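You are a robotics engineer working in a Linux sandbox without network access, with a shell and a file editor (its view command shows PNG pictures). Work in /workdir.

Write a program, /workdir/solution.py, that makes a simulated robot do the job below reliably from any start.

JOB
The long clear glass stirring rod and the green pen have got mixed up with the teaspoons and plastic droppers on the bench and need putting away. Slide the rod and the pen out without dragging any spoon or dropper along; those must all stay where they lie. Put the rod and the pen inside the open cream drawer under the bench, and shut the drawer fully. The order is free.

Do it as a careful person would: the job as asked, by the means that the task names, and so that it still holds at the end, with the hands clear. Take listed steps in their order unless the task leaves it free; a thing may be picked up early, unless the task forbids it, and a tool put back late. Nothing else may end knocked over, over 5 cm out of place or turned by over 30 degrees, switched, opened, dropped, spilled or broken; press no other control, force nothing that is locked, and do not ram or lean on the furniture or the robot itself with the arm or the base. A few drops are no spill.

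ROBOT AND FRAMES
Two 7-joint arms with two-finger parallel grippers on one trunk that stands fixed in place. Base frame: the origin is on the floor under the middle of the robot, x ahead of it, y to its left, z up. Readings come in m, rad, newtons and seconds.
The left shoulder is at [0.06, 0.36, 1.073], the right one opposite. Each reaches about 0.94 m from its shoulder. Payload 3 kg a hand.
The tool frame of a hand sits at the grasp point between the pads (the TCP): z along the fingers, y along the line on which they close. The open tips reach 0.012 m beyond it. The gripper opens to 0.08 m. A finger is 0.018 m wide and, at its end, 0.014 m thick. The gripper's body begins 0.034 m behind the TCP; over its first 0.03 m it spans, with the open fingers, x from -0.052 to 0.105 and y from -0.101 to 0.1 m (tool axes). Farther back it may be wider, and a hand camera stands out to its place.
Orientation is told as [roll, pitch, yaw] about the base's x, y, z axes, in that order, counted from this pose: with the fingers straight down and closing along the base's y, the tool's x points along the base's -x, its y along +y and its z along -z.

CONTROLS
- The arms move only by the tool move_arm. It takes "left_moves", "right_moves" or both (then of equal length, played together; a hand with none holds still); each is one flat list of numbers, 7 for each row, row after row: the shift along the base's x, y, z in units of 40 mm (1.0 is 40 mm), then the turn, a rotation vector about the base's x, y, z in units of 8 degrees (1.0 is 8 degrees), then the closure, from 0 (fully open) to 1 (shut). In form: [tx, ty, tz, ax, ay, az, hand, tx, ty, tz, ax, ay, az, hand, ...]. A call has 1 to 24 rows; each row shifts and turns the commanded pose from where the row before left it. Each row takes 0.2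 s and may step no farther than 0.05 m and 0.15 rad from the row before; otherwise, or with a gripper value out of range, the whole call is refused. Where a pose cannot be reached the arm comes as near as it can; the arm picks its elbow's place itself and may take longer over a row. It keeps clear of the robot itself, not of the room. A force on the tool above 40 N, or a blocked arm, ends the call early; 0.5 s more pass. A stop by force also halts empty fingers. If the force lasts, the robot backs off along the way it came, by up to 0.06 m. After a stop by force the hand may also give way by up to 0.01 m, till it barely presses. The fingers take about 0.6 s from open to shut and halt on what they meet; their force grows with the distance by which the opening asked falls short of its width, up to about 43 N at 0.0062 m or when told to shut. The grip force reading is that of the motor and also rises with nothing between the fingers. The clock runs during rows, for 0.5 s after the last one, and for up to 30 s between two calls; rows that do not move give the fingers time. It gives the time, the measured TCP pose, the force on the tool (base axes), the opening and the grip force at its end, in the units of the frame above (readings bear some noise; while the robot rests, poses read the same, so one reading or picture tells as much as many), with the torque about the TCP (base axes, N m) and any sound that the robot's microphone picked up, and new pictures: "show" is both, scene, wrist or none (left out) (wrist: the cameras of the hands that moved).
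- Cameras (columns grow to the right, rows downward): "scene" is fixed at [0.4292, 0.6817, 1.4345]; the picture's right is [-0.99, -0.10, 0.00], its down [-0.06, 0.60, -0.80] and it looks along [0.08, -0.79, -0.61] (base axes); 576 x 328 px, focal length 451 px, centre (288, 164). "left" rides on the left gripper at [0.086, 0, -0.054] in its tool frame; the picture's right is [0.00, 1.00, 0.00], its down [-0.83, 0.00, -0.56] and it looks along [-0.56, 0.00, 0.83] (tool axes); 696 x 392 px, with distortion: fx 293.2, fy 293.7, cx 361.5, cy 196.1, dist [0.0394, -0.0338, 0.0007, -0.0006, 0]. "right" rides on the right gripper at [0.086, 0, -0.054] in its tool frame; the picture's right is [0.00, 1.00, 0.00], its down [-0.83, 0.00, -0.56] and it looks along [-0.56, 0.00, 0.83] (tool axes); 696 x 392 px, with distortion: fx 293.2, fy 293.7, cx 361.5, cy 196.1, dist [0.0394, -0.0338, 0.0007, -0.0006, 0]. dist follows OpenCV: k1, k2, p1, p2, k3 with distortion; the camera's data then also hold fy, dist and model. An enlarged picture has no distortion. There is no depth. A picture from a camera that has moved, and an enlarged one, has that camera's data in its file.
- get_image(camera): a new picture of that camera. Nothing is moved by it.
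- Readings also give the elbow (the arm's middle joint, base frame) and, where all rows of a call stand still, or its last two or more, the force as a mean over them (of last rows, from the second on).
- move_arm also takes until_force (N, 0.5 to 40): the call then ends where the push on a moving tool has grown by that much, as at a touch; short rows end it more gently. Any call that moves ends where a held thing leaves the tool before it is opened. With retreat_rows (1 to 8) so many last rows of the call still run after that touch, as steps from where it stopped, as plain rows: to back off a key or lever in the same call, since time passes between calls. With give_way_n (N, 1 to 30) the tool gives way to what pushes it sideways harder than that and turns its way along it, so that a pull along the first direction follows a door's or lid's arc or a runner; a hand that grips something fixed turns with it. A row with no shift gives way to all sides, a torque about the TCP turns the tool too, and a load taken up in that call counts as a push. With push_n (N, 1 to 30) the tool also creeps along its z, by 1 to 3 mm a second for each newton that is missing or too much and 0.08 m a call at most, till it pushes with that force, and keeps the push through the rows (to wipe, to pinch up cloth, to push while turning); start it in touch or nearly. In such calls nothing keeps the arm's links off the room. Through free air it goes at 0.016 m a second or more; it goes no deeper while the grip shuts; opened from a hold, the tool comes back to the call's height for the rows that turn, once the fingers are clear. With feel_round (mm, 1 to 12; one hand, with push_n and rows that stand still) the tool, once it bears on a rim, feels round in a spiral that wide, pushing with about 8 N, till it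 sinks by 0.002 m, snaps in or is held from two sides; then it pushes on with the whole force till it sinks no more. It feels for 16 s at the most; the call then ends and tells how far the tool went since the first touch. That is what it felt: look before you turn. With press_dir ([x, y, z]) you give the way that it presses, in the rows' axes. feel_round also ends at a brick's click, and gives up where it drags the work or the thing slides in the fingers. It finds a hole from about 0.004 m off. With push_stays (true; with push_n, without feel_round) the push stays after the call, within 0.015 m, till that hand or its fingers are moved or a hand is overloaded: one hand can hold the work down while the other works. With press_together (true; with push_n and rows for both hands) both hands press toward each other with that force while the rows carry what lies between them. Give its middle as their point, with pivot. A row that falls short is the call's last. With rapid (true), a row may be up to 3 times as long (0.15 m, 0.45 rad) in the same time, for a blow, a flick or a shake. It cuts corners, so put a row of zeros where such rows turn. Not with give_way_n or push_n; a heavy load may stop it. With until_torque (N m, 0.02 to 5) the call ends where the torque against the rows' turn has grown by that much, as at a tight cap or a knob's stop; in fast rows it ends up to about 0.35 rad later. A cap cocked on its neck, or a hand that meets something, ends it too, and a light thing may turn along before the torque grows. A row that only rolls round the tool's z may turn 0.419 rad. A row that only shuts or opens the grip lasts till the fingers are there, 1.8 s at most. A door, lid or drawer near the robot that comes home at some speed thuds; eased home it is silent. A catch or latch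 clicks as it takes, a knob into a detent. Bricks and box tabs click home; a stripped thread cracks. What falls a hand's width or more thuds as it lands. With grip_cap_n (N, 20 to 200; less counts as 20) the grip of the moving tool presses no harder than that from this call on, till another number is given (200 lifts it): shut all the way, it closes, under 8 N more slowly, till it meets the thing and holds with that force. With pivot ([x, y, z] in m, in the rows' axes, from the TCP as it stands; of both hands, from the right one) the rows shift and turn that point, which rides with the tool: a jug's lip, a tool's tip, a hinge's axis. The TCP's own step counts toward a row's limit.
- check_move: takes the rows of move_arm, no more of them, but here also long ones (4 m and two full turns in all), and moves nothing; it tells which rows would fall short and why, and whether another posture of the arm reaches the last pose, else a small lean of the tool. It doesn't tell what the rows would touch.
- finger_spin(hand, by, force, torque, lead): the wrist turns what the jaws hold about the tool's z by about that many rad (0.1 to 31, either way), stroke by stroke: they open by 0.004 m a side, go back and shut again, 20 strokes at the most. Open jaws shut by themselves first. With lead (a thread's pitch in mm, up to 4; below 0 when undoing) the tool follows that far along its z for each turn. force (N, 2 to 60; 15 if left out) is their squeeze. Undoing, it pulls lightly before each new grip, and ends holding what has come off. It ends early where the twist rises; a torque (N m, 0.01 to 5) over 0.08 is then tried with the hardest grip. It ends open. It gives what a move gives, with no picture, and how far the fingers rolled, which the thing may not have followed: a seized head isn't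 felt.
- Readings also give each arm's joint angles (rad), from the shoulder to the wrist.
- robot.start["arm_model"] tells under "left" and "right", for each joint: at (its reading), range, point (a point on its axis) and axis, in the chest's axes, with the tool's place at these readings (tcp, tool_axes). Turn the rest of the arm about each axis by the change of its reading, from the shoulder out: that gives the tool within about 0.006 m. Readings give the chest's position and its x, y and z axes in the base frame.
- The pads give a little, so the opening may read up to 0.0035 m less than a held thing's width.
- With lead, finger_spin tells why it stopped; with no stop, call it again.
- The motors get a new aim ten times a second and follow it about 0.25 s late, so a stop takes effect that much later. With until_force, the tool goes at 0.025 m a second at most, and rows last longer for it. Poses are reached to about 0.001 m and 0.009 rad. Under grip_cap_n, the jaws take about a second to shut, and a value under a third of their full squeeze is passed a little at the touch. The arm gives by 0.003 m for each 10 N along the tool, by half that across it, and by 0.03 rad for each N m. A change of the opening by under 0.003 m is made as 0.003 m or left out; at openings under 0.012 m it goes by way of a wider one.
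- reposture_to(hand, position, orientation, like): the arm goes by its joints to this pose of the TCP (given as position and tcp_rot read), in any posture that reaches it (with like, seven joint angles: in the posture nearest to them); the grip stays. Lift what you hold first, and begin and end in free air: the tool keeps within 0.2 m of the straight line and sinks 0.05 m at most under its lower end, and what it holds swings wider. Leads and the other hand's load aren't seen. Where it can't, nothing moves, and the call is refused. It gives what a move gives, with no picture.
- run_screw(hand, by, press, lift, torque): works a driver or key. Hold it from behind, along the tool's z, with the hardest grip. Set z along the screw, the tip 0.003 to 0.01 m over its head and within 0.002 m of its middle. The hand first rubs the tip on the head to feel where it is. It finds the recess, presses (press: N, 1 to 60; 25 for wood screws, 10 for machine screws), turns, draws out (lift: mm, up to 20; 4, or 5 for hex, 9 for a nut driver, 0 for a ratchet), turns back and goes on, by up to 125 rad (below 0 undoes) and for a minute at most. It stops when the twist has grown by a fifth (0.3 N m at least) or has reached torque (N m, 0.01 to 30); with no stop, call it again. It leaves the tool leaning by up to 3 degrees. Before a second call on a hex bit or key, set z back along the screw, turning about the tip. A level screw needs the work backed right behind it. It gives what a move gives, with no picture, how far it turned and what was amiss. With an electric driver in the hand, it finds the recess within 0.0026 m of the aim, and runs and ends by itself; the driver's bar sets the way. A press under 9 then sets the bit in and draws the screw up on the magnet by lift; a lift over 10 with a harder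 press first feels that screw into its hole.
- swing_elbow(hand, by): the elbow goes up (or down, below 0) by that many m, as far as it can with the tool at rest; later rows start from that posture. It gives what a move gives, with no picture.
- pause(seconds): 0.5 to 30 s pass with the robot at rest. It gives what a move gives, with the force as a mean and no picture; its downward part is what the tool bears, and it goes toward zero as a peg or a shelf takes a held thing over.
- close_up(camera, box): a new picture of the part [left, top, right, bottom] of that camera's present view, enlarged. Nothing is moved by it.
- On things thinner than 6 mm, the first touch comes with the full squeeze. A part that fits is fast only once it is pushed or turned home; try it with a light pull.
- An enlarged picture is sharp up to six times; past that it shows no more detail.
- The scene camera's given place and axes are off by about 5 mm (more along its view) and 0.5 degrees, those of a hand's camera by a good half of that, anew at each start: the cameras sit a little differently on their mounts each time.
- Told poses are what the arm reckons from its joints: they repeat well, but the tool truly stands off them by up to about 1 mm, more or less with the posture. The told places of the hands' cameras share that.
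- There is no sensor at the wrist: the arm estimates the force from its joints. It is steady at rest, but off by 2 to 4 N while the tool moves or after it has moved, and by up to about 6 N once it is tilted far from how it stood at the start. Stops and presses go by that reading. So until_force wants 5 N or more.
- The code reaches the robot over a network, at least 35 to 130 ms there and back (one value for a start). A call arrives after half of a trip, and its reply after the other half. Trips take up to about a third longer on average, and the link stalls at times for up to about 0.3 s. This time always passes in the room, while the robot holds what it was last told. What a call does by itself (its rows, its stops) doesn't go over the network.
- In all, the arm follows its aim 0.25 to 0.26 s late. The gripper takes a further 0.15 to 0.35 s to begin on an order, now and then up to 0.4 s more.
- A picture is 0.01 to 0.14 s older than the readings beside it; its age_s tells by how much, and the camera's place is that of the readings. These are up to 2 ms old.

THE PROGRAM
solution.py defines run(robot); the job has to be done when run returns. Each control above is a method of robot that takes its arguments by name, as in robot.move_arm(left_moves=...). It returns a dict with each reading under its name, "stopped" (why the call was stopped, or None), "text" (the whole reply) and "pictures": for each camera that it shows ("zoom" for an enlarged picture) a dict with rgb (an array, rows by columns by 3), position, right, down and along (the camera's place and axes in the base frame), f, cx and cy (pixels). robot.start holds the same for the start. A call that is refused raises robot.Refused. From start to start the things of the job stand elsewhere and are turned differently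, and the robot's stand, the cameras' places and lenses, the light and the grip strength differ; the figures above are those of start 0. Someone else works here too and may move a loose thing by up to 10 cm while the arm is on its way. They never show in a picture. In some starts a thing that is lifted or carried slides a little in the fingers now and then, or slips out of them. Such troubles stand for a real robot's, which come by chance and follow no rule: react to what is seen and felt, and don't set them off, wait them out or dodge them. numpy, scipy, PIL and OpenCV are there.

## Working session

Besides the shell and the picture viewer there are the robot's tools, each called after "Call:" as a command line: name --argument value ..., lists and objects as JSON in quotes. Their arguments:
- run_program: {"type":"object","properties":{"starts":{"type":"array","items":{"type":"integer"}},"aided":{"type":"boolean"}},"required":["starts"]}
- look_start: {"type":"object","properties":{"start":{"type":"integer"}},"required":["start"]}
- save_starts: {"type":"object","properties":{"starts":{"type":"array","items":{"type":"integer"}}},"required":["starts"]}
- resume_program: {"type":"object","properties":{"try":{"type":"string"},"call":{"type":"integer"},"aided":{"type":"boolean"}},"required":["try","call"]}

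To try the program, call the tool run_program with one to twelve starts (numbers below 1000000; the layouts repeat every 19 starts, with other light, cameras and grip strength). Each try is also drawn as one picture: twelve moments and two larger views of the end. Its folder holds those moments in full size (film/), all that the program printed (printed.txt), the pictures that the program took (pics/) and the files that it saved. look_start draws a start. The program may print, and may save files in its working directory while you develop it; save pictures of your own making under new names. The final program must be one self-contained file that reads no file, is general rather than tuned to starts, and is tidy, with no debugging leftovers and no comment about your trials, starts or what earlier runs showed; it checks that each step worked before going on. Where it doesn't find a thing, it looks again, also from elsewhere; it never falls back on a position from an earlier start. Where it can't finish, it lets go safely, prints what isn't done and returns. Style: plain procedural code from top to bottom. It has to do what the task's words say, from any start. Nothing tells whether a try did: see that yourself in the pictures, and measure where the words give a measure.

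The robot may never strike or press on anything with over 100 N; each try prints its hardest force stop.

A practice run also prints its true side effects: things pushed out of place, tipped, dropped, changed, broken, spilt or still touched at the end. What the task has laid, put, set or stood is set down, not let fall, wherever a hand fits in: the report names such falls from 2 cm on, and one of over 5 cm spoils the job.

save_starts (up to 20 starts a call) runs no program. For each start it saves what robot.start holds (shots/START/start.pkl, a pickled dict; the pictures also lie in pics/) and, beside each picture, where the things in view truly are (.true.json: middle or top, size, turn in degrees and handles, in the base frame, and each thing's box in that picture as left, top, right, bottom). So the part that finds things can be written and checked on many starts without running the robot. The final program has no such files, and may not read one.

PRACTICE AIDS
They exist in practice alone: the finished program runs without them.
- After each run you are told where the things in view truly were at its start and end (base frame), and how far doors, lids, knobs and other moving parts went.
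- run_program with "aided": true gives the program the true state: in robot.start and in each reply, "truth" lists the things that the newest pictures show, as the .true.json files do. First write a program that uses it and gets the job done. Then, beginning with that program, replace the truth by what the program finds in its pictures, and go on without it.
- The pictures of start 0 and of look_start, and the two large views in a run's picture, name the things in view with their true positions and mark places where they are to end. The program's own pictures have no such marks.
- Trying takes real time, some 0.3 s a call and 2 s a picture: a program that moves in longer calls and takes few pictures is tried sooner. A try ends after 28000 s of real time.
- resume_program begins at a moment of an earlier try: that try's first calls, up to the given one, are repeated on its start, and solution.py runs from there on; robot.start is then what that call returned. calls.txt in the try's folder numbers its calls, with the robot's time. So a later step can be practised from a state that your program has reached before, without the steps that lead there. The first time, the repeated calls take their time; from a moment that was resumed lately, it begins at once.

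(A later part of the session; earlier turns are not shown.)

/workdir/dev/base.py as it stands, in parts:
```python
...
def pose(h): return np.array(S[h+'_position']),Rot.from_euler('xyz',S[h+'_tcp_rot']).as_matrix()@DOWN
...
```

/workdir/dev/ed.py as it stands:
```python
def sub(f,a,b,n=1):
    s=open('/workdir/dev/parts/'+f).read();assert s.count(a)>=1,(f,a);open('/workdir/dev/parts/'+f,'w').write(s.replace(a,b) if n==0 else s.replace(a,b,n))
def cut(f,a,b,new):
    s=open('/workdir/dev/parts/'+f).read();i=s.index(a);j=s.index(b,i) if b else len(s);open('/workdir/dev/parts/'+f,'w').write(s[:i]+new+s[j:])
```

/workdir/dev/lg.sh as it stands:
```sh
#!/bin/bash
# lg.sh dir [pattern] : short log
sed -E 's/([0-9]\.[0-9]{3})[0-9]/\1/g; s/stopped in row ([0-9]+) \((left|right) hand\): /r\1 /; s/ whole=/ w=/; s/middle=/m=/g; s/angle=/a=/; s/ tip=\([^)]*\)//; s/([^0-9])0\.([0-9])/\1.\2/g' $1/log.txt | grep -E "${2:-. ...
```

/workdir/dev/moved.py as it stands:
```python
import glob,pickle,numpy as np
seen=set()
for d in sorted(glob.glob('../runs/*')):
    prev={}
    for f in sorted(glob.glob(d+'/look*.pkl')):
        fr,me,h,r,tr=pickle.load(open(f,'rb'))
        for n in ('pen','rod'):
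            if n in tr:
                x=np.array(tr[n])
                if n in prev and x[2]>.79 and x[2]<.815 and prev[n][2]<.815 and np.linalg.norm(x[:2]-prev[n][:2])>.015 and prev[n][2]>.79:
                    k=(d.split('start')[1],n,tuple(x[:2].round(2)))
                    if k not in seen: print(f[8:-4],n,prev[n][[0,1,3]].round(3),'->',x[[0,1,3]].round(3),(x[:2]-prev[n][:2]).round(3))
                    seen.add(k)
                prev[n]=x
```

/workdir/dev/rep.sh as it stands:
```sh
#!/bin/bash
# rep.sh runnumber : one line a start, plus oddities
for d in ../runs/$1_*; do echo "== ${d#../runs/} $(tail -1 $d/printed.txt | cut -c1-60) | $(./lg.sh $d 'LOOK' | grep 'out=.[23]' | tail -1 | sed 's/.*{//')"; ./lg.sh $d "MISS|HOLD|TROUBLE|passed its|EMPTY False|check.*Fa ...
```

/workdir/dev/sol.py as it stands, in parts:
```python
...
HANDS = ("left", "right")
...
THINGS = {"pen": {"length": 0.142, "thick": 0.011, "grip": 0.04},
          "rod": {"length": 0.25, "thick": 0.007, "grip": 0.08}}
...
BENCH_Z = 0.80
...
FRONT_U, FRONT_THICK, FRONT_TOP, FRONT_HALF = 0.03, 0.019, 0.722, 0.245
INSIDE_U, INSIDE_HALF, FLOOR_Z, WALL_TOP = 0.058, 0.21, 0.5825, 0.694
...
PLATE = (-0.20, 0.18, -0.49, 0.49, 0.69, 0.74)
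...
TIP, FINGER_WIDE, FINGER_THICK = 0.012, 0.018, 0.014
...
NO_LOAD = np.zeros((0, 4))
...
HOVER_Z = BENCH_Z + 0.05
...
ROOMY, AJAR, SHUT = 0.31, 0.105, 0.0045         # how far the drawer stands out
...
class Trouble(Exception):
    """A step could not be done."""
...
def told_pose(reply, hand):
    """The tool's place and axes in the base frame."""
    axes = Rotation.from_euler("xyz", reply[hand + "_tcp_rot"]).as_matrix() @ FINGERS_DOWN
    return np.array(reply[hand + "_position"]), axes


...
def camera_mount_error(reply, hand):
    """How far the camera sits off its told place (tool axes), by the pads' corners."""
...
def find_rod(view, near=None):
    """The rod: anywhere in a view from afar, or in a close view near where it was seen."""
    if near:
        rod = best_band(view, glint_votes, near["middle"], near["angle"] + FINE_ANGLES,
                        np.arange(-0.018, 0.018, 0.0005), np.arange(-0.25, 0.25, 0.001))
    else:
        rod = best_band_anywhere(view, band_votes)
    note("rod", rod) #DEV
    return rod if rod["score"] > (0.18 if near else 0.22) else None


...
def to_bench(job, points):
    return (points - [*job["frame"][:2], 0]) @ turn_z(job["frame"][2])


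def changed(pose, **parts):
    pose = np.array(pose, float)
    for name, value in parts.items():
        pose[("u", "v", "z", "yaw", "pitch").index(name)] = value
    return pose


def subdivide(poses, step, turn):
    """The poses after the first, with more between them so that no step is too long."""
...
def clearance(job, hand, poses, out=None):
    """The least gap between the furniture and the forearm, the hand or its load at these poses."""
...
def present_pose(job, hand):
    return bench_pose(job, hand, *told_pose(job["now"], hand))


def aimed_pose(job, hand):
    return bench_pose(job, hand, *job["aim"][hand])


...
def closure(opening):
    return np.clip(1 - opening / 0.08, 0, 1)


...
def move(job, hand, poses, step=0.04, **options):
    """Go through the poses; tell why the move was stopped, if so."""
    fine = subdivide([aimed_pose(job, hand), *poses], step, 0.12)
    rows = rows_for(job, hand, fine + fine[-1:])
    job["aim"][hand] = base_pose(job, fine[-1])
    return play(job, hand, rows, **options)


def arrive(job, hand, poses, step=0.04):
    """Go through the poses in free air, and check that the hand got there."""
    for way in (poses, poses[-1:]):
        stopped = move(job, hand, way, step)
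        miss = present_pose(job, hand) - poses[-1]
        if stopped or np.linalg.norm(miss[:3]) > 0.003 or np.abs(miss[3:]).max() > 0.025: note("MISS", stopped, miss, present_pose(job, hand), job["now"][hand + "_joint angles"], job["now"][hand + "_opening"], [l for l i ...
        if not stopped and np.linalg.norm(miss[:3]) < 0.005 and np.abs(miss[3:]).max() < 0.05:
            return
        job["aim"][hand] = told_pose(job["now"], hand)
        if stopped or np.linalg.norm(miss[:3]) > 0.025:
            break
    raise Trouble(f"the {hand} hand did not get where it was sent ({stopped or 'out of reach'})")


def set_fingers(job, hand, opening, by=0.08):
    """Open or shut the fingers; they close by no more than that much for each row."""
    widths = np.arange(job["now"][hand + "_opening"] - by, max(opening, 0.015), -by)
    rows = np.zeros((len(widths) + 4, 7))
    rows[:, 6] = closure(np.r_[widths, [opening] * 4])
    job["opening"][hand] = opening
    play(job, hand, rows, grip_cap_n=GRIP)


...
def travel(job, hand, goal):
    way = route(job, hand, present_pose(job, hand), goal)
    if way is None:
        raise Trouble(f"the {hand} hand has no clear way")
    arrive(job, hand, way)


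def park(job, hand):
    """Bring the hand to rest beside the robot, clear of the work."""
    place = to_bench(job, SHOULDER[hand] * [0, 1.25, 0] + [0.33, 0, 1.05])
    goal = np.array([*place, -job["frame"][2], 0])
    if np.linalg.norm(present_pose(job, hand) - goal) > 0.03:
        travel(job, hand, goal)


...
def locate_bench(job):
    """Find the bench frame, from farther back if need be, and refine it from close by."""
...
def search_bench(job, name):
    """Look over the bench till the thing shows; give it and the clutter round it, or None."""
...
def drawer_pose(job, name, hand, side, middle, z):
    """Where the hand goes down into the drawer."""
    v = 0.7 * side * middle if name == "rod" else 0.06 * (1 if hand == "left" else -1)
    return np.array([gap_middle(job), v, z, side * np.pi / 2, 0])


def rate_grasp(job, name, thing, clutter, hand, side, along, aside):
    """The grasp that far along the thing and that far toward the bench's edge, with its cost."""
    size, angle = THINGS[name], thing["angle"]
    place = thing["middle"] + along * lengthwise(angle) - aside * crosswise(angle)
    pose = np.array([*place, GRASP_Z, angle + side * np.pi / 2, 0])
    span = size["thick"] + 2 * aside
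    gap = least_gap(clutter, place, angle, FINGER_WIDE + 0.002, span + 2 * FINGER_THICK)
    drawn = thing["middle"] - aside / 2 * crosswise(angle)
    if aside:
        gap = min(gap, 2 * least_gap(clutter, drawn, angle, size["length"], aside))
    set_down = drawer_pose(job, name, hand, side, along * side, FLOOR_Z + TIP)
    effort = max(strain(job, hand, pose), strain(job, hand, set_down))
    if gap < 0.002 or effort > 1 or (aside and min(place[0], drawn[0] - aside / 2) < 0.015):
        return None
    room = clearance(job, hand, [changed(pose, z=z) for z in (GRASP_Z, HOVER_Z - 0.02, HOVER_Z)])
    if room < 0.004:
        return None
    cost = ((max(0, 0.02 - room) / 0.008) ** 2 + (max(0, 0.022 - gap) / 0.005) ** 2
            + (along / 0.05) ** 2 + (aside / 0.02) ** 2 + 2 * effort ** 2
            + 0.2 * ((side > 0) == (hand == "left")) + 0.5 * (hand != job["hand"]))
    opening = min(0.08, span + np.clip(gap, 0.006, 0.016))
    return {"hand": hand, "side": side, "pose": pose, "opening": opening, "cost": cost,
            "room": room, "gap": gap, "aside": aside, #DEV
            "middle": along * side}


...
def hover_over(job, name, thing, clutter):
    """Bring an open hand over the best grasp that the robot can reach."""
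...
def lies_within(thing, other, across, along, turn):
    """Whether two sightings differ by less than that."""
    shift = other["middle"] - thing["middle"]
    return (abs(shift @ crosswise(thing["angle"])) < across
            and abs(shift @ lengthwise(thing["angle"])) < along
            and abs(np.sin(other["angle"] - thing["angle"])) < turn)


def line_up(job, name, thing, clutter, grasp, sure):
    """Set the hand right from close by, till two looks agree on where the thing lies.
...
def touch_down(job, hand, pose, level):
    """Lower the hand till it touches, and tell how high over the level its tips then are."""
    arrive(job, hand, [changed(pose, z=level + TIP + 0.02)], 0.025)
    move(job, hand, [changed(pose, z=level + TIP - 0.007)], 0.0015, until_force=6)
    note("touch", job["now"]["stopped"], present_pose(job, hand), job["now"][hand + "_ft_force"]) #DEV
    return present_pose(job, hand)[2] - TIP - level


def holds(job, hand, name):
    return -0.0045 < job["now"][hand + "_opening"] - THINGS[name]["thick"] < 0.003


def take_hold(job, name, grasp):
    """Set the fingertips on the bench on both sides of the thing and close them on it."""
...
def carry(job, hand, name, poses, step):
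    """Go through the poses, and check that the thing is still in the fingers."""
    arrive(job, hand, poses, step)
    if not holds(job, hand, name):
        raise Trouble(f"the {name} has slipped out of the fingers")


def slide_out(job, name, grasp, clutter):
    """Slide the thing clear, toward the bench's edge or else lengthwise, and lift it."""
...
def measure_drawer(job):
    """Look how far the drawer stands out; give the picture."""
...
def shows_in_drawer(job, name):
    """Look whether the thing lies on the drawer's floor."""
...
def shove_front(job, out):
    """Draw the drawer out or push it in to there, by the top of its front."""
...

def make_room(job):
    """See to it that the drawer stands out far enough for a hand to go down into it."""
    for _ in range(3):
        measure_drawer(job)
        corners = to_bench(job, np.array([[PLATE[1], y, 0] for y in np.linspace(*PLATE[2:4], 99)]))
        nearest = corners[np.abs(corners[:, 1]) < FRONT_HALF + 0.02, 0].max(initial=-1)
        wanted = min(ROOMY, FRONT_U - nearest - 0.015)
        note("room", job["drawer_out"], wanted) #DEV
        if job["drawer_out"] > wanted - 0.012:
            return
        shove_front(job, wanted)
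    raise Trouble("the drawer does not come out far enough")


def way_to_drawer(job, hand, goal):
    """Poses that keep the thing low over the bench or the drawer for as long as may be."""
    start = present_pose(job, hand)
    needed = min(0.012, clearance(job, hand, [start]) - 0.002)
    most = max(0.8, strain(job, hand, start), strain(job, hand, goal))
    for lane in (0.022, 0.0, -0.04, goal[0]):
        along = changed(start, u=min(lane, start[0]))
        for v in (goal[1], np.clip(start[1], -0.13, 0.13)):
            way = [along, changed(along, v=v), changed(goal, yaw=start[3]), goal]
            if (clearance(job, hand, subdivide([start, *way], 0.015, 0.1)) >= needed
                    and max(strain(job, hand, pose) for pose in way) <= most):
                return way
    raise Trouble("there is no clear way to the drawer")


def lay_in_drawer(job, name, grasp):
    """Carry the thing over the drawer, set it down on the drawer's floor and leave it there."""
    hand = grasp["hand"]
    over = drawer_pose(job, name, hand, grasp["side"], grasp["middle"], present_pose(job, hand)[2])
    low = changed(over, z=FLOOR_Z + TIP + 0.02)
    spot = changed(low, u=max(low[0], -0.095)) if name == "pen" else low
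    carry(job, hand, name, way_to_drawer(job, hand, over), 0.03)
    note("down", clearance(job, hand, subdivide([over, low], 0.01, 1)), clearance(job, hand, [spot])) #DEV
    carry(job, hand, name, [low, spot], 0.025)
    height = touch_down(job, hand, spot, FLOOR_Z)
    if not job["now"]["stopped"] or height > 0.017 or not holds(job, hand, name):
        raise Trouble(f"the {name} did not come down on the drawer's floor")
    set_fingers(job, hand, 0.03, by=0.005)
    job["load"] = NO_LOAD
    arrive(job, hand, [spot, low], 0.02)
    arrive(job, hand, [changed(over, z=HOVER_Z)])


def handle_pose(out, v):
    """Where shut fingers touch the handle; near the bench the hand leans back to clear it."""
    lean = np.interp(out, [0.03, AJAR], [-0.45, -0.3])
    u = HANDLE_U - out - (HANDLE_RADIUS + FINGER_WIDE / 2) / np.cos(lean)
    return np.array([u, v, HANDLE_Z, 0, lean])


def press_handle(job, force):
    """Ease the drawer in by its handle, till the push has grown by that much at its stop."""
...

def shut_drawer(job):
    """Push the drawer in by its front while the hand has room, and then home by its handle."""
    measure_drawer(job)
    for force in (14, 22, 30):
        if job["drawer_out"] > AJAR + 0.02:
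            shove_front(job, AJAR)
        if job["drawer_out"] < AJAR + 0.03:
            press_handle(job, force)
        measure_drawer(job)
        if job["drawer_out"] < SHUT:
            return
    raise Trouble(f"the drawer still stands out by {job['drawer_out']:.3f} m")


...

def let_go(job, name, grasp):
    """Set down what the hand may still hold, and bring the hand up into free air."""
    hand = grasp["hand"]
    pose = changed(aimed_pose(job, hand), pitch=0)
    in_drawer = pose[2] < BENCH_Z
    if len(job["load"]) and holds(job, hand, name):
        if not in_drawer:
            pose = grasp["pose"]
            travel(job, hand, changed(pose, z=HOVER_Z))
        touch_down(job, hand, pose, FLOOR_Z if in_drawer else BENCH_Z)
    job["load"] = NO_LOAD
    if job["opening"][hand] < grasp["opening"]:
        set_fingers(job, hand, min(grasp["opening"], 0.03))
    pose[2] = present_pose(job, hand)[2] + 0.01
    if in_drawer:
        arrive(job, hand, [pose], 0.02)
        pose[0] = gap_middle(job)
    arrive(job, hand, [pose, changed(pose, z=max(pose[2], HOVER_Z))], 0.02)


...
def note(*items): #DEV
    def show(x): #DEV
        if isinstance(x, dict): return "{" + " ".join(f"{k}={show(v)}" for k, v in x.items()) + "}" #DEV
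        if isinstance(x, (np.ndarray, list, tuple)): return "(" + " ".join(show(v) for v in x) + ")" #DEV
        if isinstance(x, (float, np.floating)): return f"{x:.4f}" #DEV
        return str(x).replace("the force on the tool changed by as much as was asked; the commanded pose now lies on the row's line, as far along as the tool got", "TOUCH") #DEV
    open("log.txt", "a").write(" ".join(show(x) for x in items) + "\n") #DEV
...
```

```bash
cd /workdir/dev; ./rep.sh 014; for d in ../runs/014*; do echo $(./lg.sh $d "^rod|EMPTY" | tail -8 | sed 's/.*score=//' | tr '\n' ' '); ./lg.sh $d "push"; done; python3 moved.py | grep ^014
```

```text
== 014_start11 The rod and the pen are in the drawer, and the drawer is shu | rod=(-.128 -.000 .586 .002) out=.305 pen=(-.094 .028 .588 .002)}
== 014_start18 The rod and the pen are in the drawer, and the drawer is shu | rod=(-.129 .027 .586 -.000) out=.306 pen=(-.095 .026 .587 -.000)}
TROUBLE the rod no longer lies where it was seen 71.800
MISS None (-.000 -.002 -.001 -.011 .005) (-.030 .377 .998 -.011 -.115) (.443 .044 -.155 2.244 -.040 .745 .305) .080 ()
MISS None (-.000 -.003 .000 -.007 .001) (-.030 .596 1.000 -.007 -.119) (.368 -.010 -.497 2.307 .014 .726 -.147) .080 ()
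MISS None (-.000 -.003 .000 -.003 -.002) (-.154 .021 .850 -.003 -.302) (.902 .552 .012 1.946 -.513 .511 1.342) .000 ()
== 014_start20 The rod and the pen are in the drawer, and the drawer is shu | rod=(-.128 -.000 .586 .013) out=.306 pen=(-.093 .025 .588 -.003)}
== 014_start21 The rod and the pen are in the drawer, and the drawer is shu | rod=(-.130 .004 .586 -.002) out=.308 pen=(-.094 .052 .588 .049)}
== 014_start24 The rod and the pen are in the drawer, and the drawer is shu | rod=(-.126 .002 .586 .002) out=.302 pen=(-.097 .078 .588 .002)}
MISS None (.003 .001 -.000 -.004 .002) (-.092 .001 .850 -.004 .002) (.759 .880 .180 1.318 -.166 .960 .963) .000 ()
MISS None (.003 .001 .000 -.001 .003) (-.148 .026 .850 -.001 -.297) (.941 .648 .016 1.772 -.457 .599 1.314) .000 ()
MISS None (.003 .002 .000 .000 .001) (-.148 .027 .662 .000 -.299) (.998 1.072 -.072 1.562 -.506 .384 1.424) .000 ()
== 014_start25 The rod and the pen are in the drawer, and the drawer is shu | rod=(-.129 .010 .586 -.000) out=.306 pen=(-.095 .025 .587 -.000)}
== 014_start27 The rod and the pen are in the drawer, and the drawer is shu | rod=(-.128 -.018 .586 -.001) out=.305 pen=(-.092 .060 .588 .015)}
== 014_start36 The rod and the pen are in the drawer, and the drawer is shu | rod=(-.119 .002 .586 -.004) out=.287 pen=(-.085 .021 .587 .065)}
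.046} .043} .122} .118} .070} .084} .179} EMPTY True
push1 None (-.018 .000 -.001 -.000 .005) (-17.600 2.200 1.200) (.962 1.269 -.173 1.223 -.475 .428 1.340)
push2 r19 TOUCH (.001 -.000 -.001 -.000 .005) (-3.400 -1.600 .100)
.086} .086} .105} .123} .020} .101} .120} EMPTY True
push1 None (-.018 -.003 -.001 -.000 .010) (-13.100 4.000 -.200) (.908 1.171 -.162 1.415 -.609 .332 1.419)
push2 r18 TOUCH (.001 -.003 -.001 -.004 .005) (-2.500 2.700 -.300)
.525} .535} .059} .145} .050} .037} .118} EMPTY True
push1 None (-.014 -.001 -.003 .003 .006) (-7.400 -7.600 -2.400) (.679 1.220 .047 1.415 .000 .065 -.110)
push2 r15 TOUCH (.002 -.002 -.004 .003 .010) (-1.500 -1.600 -1.400)
.069} .055} .087} .065} .013} .031} .100} EMPTY True
push1 None (-.018 -.002 -.001 .000 .002) (-13.700 .800 -.300) (.871 1.164 -.126 1.419 -.710 .330 1.494)
push2 r18 TOUCH (.002 -.002 -.002 .002 .005) (.000 -1.000 .400)
.144} .037} .091} .035} .009} .016} .149} EMPTY True
push1 None (-.017 .001 -.002 .000 .007) (-19.600 .400 -.100) (.941 1.271 -.152 1.215 -.504 .436 1.347)
push2 r15 TOUCH (.000 .001 -.002 .003 .008) (-.100 -1.400 .700)
.032} .019} .035} .107} .008} .018} .107} EMPTY True
push1 None (-.019 .000 -.002 .002 .009) (-14.500 4.800 -.800) (.979 1.089 -.188 1.581 -.733 .276 1.604)
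push2 r18 TOUCH (.001 .000 -.001 .003 .010) (-6.800 1.600 .000)
.081} .059} .175} .165} .107} .110} .157} EMPTY True
push1 None (-.021 -.001 -.003 .001 .005) (-17.300 2.500 -3.000) (.883 1.164 -.136 1.426 -.691 .326 1.485)
push2 r21 TOUCH (.003 -.002 -.004 .002 .007) (.400 -.800 -1.100)
.409} .161} .025} .003} .106} .019} .032} EMPTY True
push1 None (-.017 -.000 -.000 -.002 .007) (-4.700 -8.400 -4.200) (.770 1.031 -.674 2.436 -.384 -.415 1.585)
push2 r17 TOUCH (.000 -.001 -.000 -.003 .010) (-1.800 -3.000 -3.600)
014_start18/look08 rod [ 0.031  0.182 -0.175] -> [ 0.056  0.259 -0.175] [0.025 0.077]
```

```bash
cd /workdir/dev; cat ../runs/*/log.txt | grep "^found rod" | sed 's/.*score=//; s/}.*//' | sort -n | head -8 | tr '\n' ' '; python3 - <<'E'
from ed import *
cut('60_move.py','def arrive','def set_fingers','''def arrive(job, hand, poses, step=0.04):
    """Go through the poses in free air, and check that the hand got there."""
    for way, leeway in ((poses, 0.004), (poses[-1:], 0.008)):
        stopped = move(job, hand, way, step)
        miss = present_pose(job, hand) - poses[-1]
        if stopped or np.linalg.norm(miss[:3]) > 0.004 or np.abs(miss[3:]).max() > 0.025: note("MISS", stopped, miss, present_pose(job, hand), job["now"][hand + "_joint angles"], job["now"][hand + "_opening"], [l for l in job["now"]["text"].split("\\n") if not l.startswith(("left", "right", "chest", "time"))]) #DEV
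        if not stopped and np.linalg.norm(miss[:3]) < leeway and np.abs(miss[3:]).max() < 0.05:
            return
        job["aim"][hand] = told_pose(job["now"], hand)
        if stopped or np.linalg.norm(miss[:3]) > 0.025:
            break
    raise Trouble(f"the {hand} hand did not get where it was sent ({stopped or 'out of reach'})")


''')
sub('60_move.py','def park(','''def withdraw(job, hand):
    """Bring the hand up into free air, backing out from under the bench if need be."""
    start = present_pose(job, hand)
    lifted = start + [0, 0, 0.01, 0, 0]
    backs = (0, 0.03, 0.06, 0.1) if start[2] < BENCH_Z else (0,)
    shifted = [changed(lifted, u=start[0] - back) for back in backs]
    ways = [[pose, changed(pose, z=max(pose[2], HOVER_Z))] for pose in shifted]
    way = max(ways, key=lambda way: min(0.012, clearance(job, hand, subdivide(way, 0.02, 1))))
    move(job, hand, [lifted, *way], 0.02)


def park(''')
cut('80_drawer.py','def make_room','def way_to_drawer','''def make_room(job):
    """See to it that the drawer stands out far enough for a hand to go down into it."""
    plate = to_bench(job, np.array([[PLATE[1], y, 0] for y in np.linspace(*PLATE[2:4], 99)]))
    nearest = plate[np.abs(plate[:, 1]) < FRONT_HALF + 0.02, 0].max(initial=-1)
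    wanted = min(ROOMY, FRONT_U - nearest - 0.015)
    measure_drawer(job)
    if job["drawer_out"] < wanted - 0.012:
        shove_front(job, wanted)
        measure_drawer(job)
    note("room", job["drawer_out"], wanted) #DEV
    if job["drawer_out"] < wanted - 0.012:
        raise Trouble("the drawer has not come out far enough")


''')
cut('80_drawer.py','def lay_in_drawer','def handle_pose','''def lay_in_drawer(job, name, grasp):
    """Carry the thing over the drawer, set it down on the drawer's floor and leave it there."""
    hand = grasp["hand"]
    over = drawer_pose(job, name, hand, grasp["side"], grasp["middle"], present_pose(job, hand)[2])
    low = changed(over, z=FLOOR_Z + TIP + 0.02)
    spot = changed(low, u=max(low[0], -0.095)) if name == "pen" else low
    note("down", clearance(job, hand, subdivide([over, low], 0.01, 1)), clearance(job, hand, [spot])) #DEV
    if clearance(job, hand, subdivide([over, low, spot], 0.01, 1)) < 0.003:
        raise Trouble("the hand has no room in the drawer")
    carry(job, hand, name, way_to_drawer(job, hand, over), 0.03)
    carry(job, hand, name, [low, spot], 0.025)
    if not -0.005 < touch_down(job, hand, spot, FLOOR_Z) < 0.017 or not holds(job, hand, name):
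        raise Trouble(f"the {name} did not come down on the drawer's floor")
    set_fingers(job, hand, 0.03, by=0.005)
    job["load"] = NO_LOAD
    arrive(job, hand, [spot, low], 0.02)
    arrive(job, hand, [changed(over, z=HOVER_Z)])


''')
cut('80_drawer.py','def shut_drawer',None,'''def shut_drawer(job, force):
    """Push the drawer in by its front while the hand has room, and then home by its handle."""
    measure_drawer(job)
    if job["drawer_out"] > AJAR + 0.02:
        shove_front(job, AJAR)
    if job["drawer_out"] < AJAR + 0.03:
        press_handle(job, force)
    measure_drawer(job)
    if job["drawer_out"] > SHUT:
        raise Trouble(f"the drawer still stands out by {job['drawer_out']:.3f} m")


''')
cut('90_run.py','def let_go',None,'''def let_go(job):
    """Set down what the hand may still hold, and bring the hand up into free air."""
    hand, grasp = job["hand"], job["grasp"]
    held = len(job["load"]) and holds(job, hand, grasp["name"])
    if held and present_pose(job, hand)[2] > FLOOR_Z + TIP + 0.018:
        withdraw(job, hand)
        travel(job, hand, changed(grasp["pose"], z=HOVER_Z))
        touch_down(job, hand, grasp["pose"], BENCH_Z)
    if grasp and job["opening"][hand] == 0:
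        set_fingers(job, hand, min(grasp["opening"], 0.03))
    job["load"], job["grasp"] = NO_LOAD, None
    withdraw(job, hand)


def put_away(job, name):
    """Bring the thing from the bench into the drawer, unless it lies there already."""
    found = search_bench(job, name)
    if found is None:
        if shows_in_drawer(job, name):
            return
        raise Trouble(f"the {name} is not to be seen")
    thing, clutter = found
    note("found", name, thing, len(clutter)) #DEV
    sure = name in job["seen"] and lies_within(job["seen"][name], thing, 0.005, 0.015, 0.05)
    job["seen"][name] = thing
    grasp = hover_over(job, name, thing, clutter)
    job["grasp"] = grasp = line_up(job, name, thing, clutter, grasp, sure)
    note("grasp", grasp) #DEV
    take_hold(job, name, grasp)
    slide_out(job, name, grasp, clutter)
    lay_in_drawer(job, name, grasp)
    job["grasp"] = None


def succeeds(job, step, *what):
    """Try a step once; after a setback, leave the hand empty and in free air."""
    try:
        step(job, *what)
    except (Trouble, job["robot"].Refused) as trouble:
        print(f"Setback: {trouble}.")
        note("TROUBLE", trouble, job["now"]["time_s"], present_pose(job, job["hand"]), job["now"][job["hand"] + "_opening"], [l for l in job["now"]["text"].split("\\n") if not l.startswith(("left", "right", "chest", "time"))]) #DEV
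        let_go(job)
        return False
    return True


def run(robot):
    start = robot.start
    job = {"robot": robot, "now": start, "hand": "left", "grasp": None, "load": NO_LOAD,
           "seen": {}, "drawer_out": 0.38, "opening": dict.fromkeys(HANDS, 0.08),
           "mount_error": {hand: camera_mount_error(start, hand) for hand in HANDS}}
    undone = {name: f"the {name} is not put away" for name in THINGS}
    undone["drawer"] = "the drawer is not shut"
    try:
        locate_bench(job)
        if not any(succeeds(job, make_room) for _ in range(3)):
            raise Trouble("there is no room to reach into the drawer")
        for name in [*THINGS, *THINGS]:
            if name in undone and any(succeeds(job, put_away, name) for _ in range(3)):
                del undone[name]
        note("check", shows_in_drawer(job, "pen"), shows_in_drawer(job, "rod")) #DEV
        if any(succeeds(job, shut_drawer, force) for force in (14, 22, 30)):
            del undone["drawer"]
    except (Trouble, robot.Refused) as trouble:
        print(f"Giving up: {trouble}.")
    if undone:
        print("Not done: " + "; ".join(undone.values()) + ".")
    else:
        print("The rod and the pen are in the drawer, and the drawer is shut.")


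''')
sub('70_pick.py','''    return {"hand": hand, "side": side, "pose": pose, "opening": opening, "cost": cost,
            "room": room, "gap": gap, "aside": aside, #DEV
            "middle": along * side}''','''    return {"name": name, "hand": hand, "side": side, "pose": pose, "opening": opening,
            "room": room, "gap": gap, "aside": aside, #DEV
            "middle": along * side, "cost": cost}''')
sub('40_things.py','(0.18 if near else 0.22)','(0.18 if near else 0.25)')
E
python3 build.py; cat > exp.py <<'E'

_play=play
PLAN=[]
def play(job,hand,rows,**options):
    # practice only: open the fingers part-way through a carry, to try the recovery
    if len(job["load"]) and PLAN and len(rows)>3 and job["opening"][hand]==0:
        name,kind=PLAN[0]
        p=present_pose(job,hand);g=aimed_pose(job,hand)
        hit={"lift":p[2]<.82 and g[2]>.83,"lane":p[2]>.83 and g[0]<-.05 and g[2]>.83,"down":p[2]>.83 and g[2]<.7,"stop":p[2]>.83 and g[2]<.7}[kind]
        if name==job["grasp"]["name"] and hit:
            PLAN.pop(0);k={"lift":2,"lane":3,"down":len(rows)-4,"stop":5}[kind]
            _play(job,hand,rows[:k])
            if kind!="stop":
                r=np.zeros((3,7));r[:,6]=closure(.025);_play(job,hand,r);r[:,6]=1;_play(job,hand,r)
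            job["aim"][hand]=told_pose(job["now"],hand);note("SLIP",name,kind,present_pose(job,hand))
            return "slip test"
    return _play(job,hand,rows,**options)
_run=run
def run(robot):
    k=int(abs(robot.start["left_position"][0])*1e4)%2
    PLAN.extend([[("pen","lift"),("pen","lane"),("pen","down"),("rod","stop"),("rod","lane")],[("pen","stop"),("rod","lift"),("rod","lane"),("rod","down")]][k])
    note("PLAN",k)
    _run(robot)
E
cat sol.py exp.py > ../solution.py
```

```text
0.2543 0.2681 0.3074 0.3367 0.3618 0.3806 0.3924 0.4105 
```

Call:
run_program --starts '[28,29,31,32]' --aided true

```text
start 28: the program ran to its end; ended at 297 s after 208 calls; force stops 0; side effects: pens on the floor; picture: runs/015_start28/film.png
truly, at the start (base frame, m): stirring rod middle [0.72, -0.082, 0.803], turned -90.0 degrees; valves drawer middle [0.61, -0.17, 0.622], slid to 0.25 (shut 0.0, open 0.38); pen middle [0.688, 0.164, 0.805], turned -91.0 degrees; teaspoon middle [0.792, 0.011, 0.807], turned -116.0 degrees; dropper middle [0.911, -0.336, 0.807], turned -43.0 degrees; teaspoon middle [0.725, -0.302, 0.807], turned 70.0 degrees; left instrument stand zero dial middle [0.84, -0.017, 1.174], turned to 120.0 degrees (shut 0.0, open 240.0); dropper middle [0.77, 0.198, 0.807], turned -100.0 degrees; left instrument stand range dial middle [0.84, -0.072, 1.174], turned to 0.0 degrees (shut 0.0, open 240.0); teaspoon middle [0.725, 0.328, 0.807], turned -70.0 degrees; left instrument stand flow dial middle [0.82, -0.072, 0.86], turned to 0.0 degrees (shut 0.0, open 240.0)
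truly, at the end (base frame, m): stirring rod middle [0.846, -0.151, 0.587], turned -90.0 degrees; valves drawer middle [0.86, -0.17, 0.622], slid to 0.0 (shut 0.0, open 0.38); pen middle [0.409, 0.173, 0.005], turned -47.0 degrees; teaspoon middle [0.792, 0.011, 0.807], turned -116.0 degrees; dropper middle [0.911, -0.336, 0.807], turned -43.0 degrees; teaspoon middle [0.725, -0.302, 0.807], turned 70.0 degrees; left instrument stand flow dial middle [0.82, -0.072, 0.86], turned to 0.0 degrees (shut 0.0, open 240.0); left instrument stand range dial middle [0.84, -0.072, 1.174], turned to 0.0 degrees (shut 0.0, open 240.0); left instrument stand zero dial middle [0.84, -0.017, 1.174], turned to 120.0 degrees (shut 0.0, open 240.0)
truly, parts that move: valves drawer slides from 0 (shut) to 380 (open) mm: 250 at the start, -0 to 305.3 on the way, 0 at the end; left instrument stand zero dial turns from 0 (shut) to 240 (open) degrees: 120 at the start, 120 to 120 on the way, 120 at the end; left instrument stand range dial turns from 0 (shut) to 240 (open) degrees: 0 at the start, 0 to 0 on the way, 0 at the end; left instrument stand flow dial turns from 0 (shut) to 240 (open) degrees: 0 at the start, 0 to 0 on the way, 0 at the end; eluents cupboard door turns from 0 (shut) to 100 (open) degrees: 0 at the start, 0 to 0 on the way, 0 at the end
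Setback: the left hand did not get where it was sent (slip test).
Setback: the pen no longer lies where it was seen.
Setback: the left hand did not get where it was sent (slip test).
Setback: the pen is not to be seen.
Setback: the pen is not to be seen.
Setback: the pen is not to be seen.
Not done: the pen is not put away.

start 29: the program ran to its end; ended at 334 s after 210 calls; force stops 0; side effects: none; picture: runs/015_start29/film.png
truly, at the start (base frame, m): stirring rod middle [0.67, 0.006, 0.803], turned -86.0 degrees; valves drawer middle [0.56, -0.12, 0.622], slid to 0.25 (shut 0.0, open 0.38); pen middle [0.67, 0.22, 0.805], turned -90.0 degrees; teaspoon middle [0.72, 0.08, 0.807], turned -80.0 degrees; dropper middle [0.854, -0.076, 0.807], turned -7.0 degrees; teaspoon middle [0.675, -0.25, 0.807], turned 70.0 degrees; teaspoon middle [0.675, 0.38, 0.807], turned -70.0 degrees; dropper middle [0.72, 0.25, 0.807], turned -100.0 degrees; left instrument stand zero dial middle [0.79, 0.033, 1.174], turned to 120.0 degrees (shut 0.0, open 240.0); left instrument stand range dial middle [0.79, -0.022, 1.174], turned to 0.0 degrees (shut 0.0, open 240.0); left instrument stand flow dial middle [0.77, -0.022, 0.86], turned to 0.0 degrees (shut 0.0, open 240.0)
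truly, at the end (base frame, m): valves drawer middle [0.81, -0.12, 0.622], slid to 0.0 (shut 0.0, open 0.38); teaspoon middle [0.72, 0.08, 0.807], turned -80.0 degrees; dropper middle [0.854, -0.076, 0.807], turned -7.0 degrees; teaspoon middle [0.675, -0.25, 0.807], turned 70.0 degrees; left instrument stand flow dial middle [0.77, -0.022, 0.86], turned to 0.0 degrees (shut 0.0, open 240.0); left instrument stand range dial middle [0.79, -0.022, 1.174], turned to 0.0 degrees (shut 0.0, open 240.0); left instrument stand zero dial middle [0.79, 0.033, 1.174], turned to 120.0 degrees (shut 0.0, open 240.0)
truly, parts that move: valves drawer slides from 0 (shut) to 380 (open) mm: 250 at the start, -0 to 306.9 on the way, 0 at the end; left instrument stand zero dial turns from 0 (shut) to 240 (open) degrees: 120 at the start, 120 to 120 on the way, 120 at the end; left instrument stand range dial turns from 0 (shut) to 240 (open) degrees: 0 at the start, 0 to 0 on the way, 0 at the end; left instrument stand flow dial turns from 0 (shut) to 240 (open) degrees: 0 at the start, 0 to 0 on the way, 0 at the end; eluents cupboard door turns from 0 (shut) to 100 (open) degrees: 0 at the start, 0 to 0 on the way, 0 at the end
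Setback: the left hand did not get where it was sent (slip test).
Setback: the left hand did not get where it was sent (slip test).
Setback: the left hand did not get where it was sent (slip test).
Setback: the left hand did not get where it was sent (slip test).
Setback: the rod is not to be seen.
The rod and the pen are in the drawer, and the drawer is shut.

start 31: the program ran to its end; ended at 360 s after 212 calls; force stops 0; side effects: none; picture: runs/015_start31/film.png
truly, at the start (base frame, m): stirring rod middle [0.72, -0.064, 0.803], turned -90.0 degrees; valves drawer middle [0.61, -0.17, 0.622], slid to 0.25 (shut 0.0, open 0.38); pen middle [0.711, 0.175, 0.805], turned 80.0 degrees; teaspoon middle [0.77, 0.046, 0.807], turned -80.0 degrees; dropper middle [0.884, -0.258, 0.807], turned -116.0 degrees; dropper middle [0.77, 0.216, 0.807], turned -100.0 degrees; teaspoon middle [0.725, 0.346, 0.807], turned -70.0 degrees; teaspoon middle [0.725, -0.284, 0.807], turned 70.0 degrees; left instrument stand flow dial middle [0.82, -0.072, 0.86], turned to 0.0 degrees (shut 0.0, open 240.0)
truly, at the end (base frame, m): stirring rod middle [0.847, -0.167, 0.587], turned -90.0 degrees; valves drawer middle [0.86, -0.17, 0.622], slid to 0.0 (shut 0.0, open 0.38); pen middle [0.883, -0.107, 0.588], turned 90.0 degrees; teaspoon middle [0.77, 0.046, 0.807], turned -80.0 degrees; dropper middle [0.884, -0.258, 0.807], turned -116.0 degrees; teaspoon middle [0.725, -0.284, 0.807], turned 70.0 degrees; left instrument stand flow dial middle [0.82, -0.072, 0.86], turned to 0.0 degrees (shut 0.0, open 240.0); left instrument stand range dial middle [0.84, -0.072, 1.174], turned to 0.0 degrees (shut 0.0, open 240.0); left instrument stand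 zero dial middle [0.84, -0.017, 1.174], turned to 120.0 degrees (shut 0.0, open 240.0)
truly, parts that move: valves drawer slides from 0 (shut) to 380 (open) mm: 250 at the start, -0 to 305.8 on the way, 0 at the end; left instrument stand flow dial turns from 0 (shut) to 240 (open) degrees: 0 at the start, 0 to 0 on the way, 0 at the end; eluents cupboard door turns from 0 (shut) to 100 (open) degrees: 0 at the start, 0 to 0 on the way, 0 at the end; left instrument stand range dial turns from 0 (shut) to 240 (open) degrees: 0 at the start, 0 to 0 on the way, 0 at the end; left instrument stand zero dial turns from 0 (shut) to 240 (open) degrees: 120 at the start, 120 to 120 on the way, 120 at the end
Setback: the left hand did not get where it was sent (slip test).
Setback: the left hand did not get where it was sent (slip test).
Setback: the right hand did not get where it was sent (slip test).
Setback: the right hand did not get where it was sent (slip test).
Setback: the rod is not to be seen.
The rod and the pen are in the drawer, and the drawer is shut.

start 32: the program ran to its end; ended at 324 s after 193 calls; force stops 1, the hardest at 40 N; side effects: none; picture: runs/015_start32/film.png
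truly, at the start (base frame, m): stirring rod middle [0.677, 0.2, 0.803], turned -45.0 degrees; valves drawer middle [0.693, 0.029, 0.622], slid to 0.25 (shut 0.0, open 0.38); pen middle [0.5, 0.377, 0.805], turned -45.0 degrees; teaspoon middle [0.666, 0.311, 0.807], turned -41.0 degrees; dropper middle [0.818, 0.216, 0.807], turned -149.0 degrees; dropper middle [0.514, 0.434, 0.807], turned -55.0 degrees; teaspoon middle [0.39, 0.494, 0.807], turned -25.0 degrees; left instrument stand zero dial middle [0.747, 0.299, 1.174], turned to 120.0 degrees (shut 0.0, open 240.0); left instrument stand flow dial middle [0.772, 0.246, 0.86], turned to 0.0 degrees (shut 0.0, open 240.0); left instrument stand range dial middle [0.786, 0.26, 1.174], turned to 0.0 degrees (shut 0.0, open 240.0); teaspoon middle [0.836, 0.048, 0.807], turned 115.0 degrees
truly, at the end (base frame, m): stirring rod middle [0.86, 0.199, 0.587], turned -45.0 degrees; valves drawer middle [0.87, 0.205, 0.622], slid to 0.0 (shut 0.0, open 0.38); pen middle [0.838, 0.264, 0.588], turned -45.0 degrees; teaspoon middle [0.666, 0.311, 0.807], turned -41.0 degrees; dropper middle [0.818, 0.216, 0.807], turned -149.0 degrees; teaspoon middle [0.39, 0.494, 0.807], turned -25.0 degrees; dropper middle [0.514, 0.434, 0.807], turned -55.0 degrees; teaspoon middle [0.836, 0.048, 0.807], turned 115.0 degrees; left instrument stand flow dial middle [0.772, 0.246, 0.86], turned to 0.0 degrees (shut 0.0, open 240.0); left instrument stand range dial middle [0.786, 0.26, 1.174], turned to 0.0 degrees (shut 0.0, open 240.0); left instrument stand zero dial middle [0.747, 0.299, 1.174], turned to 120.0 degrees (shut 0.0, open 240.0)
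truly, parts that move: valves drawer slides from 0 (shut) to 380 (open) mm: 250 at the start, 0 to 304.7 on the way, 0 at the end; left instrument stand zero dial turns from 0 (shut) to 240 (open) degrees: 120 at the start, 120 to 120 on the way, 120 at the end; left instrument stand flow dial turns from 0 (shut) to 240 (open) degrees: 0 at the start, 0 to 0 on the way, 0 at the end; left instrument stand range dial turns from 0 (shut) to 240 (open) degrees: 0 at the start, 0 to 0 on the way, 0 at the end; eluents cupboard door turns from 0 (shut) to 100 (open) degrees: 0 at the start, 0 to 0 on the way, 0 at the end
Setback: the left hand did not get where it was sent (slip test).
Setback: the left hand did not get where it was sent (slip test).
Setback: the left hand did not get where it was sent (slip test).
Setback: the rod no longer lies where it was seen.
Setback: the left hand did not get where it was sent (slip test).
The rod and the pen are in the drawer, and the drawer is shut.
```

```bash
cd /workdir/dev; for d in ../runs/015*; do echo == $d; ./lg.sh $d "PLAN|SLIP|found|check|in drawer" 120; done
```

```text
== ../runs/015_start28
PLAN 0
found pen {m=(.021 .332) a=-.038 w=True} 4096
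SLIP pen lift (.019 .317 .834 -1.584 -.002)
found pen {m=(.020 .308) a=-.048 w=True} 4200
found pen {m=(.038 .404) a=-.037 w=True} 3110
SLIP pen lane (-.000 .345 .844 -1.584 -.005)
found rod {m=(.050 .084) a=.004 w=True score=.494} 3764
in drawer {m=(-.127 .019) a=.000 w=True score=.397}
check False True
== ../runs/015_start29
PLAN 1
found pen {m=(.053 .338) a=-.037 w=True} 2964
SLIP pen stop (-.128 .059 .729 -1.573 -.003)
found pen {m=(.021 .336) a=-.015 w=True} 3006
found rod {m=(.050 .123) a=.052 w=True score=.360} 2958
SLIP rod lift (.022 .150 .834 -1.503 -.002)
found rod {m=(.023 .124) a=.056 w=True score=.277} 2932
SLIP rod lane (.021 .122 .844 -1.505 .002)
found rod {m=(.022 .093) a=.056 w=True score=.292} 2978
SLIP rod down (-.129 .000 .660 -1.576 -.002)
in drawer {m=(-.130 -.076) a=.021 w=True score=.127}
in drawer {m=(-.130 -.058) a=.000 w=True score=.295}
in drawer {m=(-.130 -.004) a=.000 w=True score=.278}
check True True
== ../runs/015_start31
PLAN 1
found pen {m=(.041 .346) a=-.169 w=True} 3946
SLIP pen stop (-.129 .059 .729 -1.571 -.005)
found pen {m=(.019 .348) a=-.197 w=False} 4138
found rod {m=(.048 .107) a=-.013 w=True score=.510} 3522
SLIP rod lift (.017 .160 .834 -1.576 .002)
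found rod {m=(.017 .105) a=-.026 w=True score=.308} 3548
SLIP rod lane (.019 .027 .843 1.571 .003)
found rod {m=(.018 .023) a=.008 w=True score=.327} 3482
SLIP rod down (-.129 -.000 .660 1.570 .005)
in drawer {m=(-.129 -.076) a=.004 w=True score=.143}
in drawer {m=(-.129 -.000) a=.000 w=True score=.281}
in drawer {m=(-.126 .001) a=.000 w=True score=.456}
check True True
== ../runs/015_start32
PLAN 1
found pen {m=(.054 .381) a=-.036 w=True} 4008
SLIP pen stop (-.127 .060 .729 -1.571 .004)
found pen {m=(.024 .381) a=.003 w=True} 4056
found rod {m=(.050 .132) a=-.004 w=True score=.478} 3924
SLIP rod lift (.017 .160 .834 -1.567 .002)
found rod {m=(.019 .133) a=.008 w=True score=.390} 4028
SLIP rod lane (.017 .076 .845 -1.562 .000)
found rod {m=(.017 .048) a=.008 w=True score=.323} 3904
found rod {m=(.017 .048) a=.017 w=True score=.355} 3904
SLIP rod down (-.127 .001 .707 -1.574 -.010)
in drawer {m=(-.127 .003) a=.000 w=True score=.604}
in drawer {m=(-.127 .005) a=.000 w=True score=.651}
check True True
```

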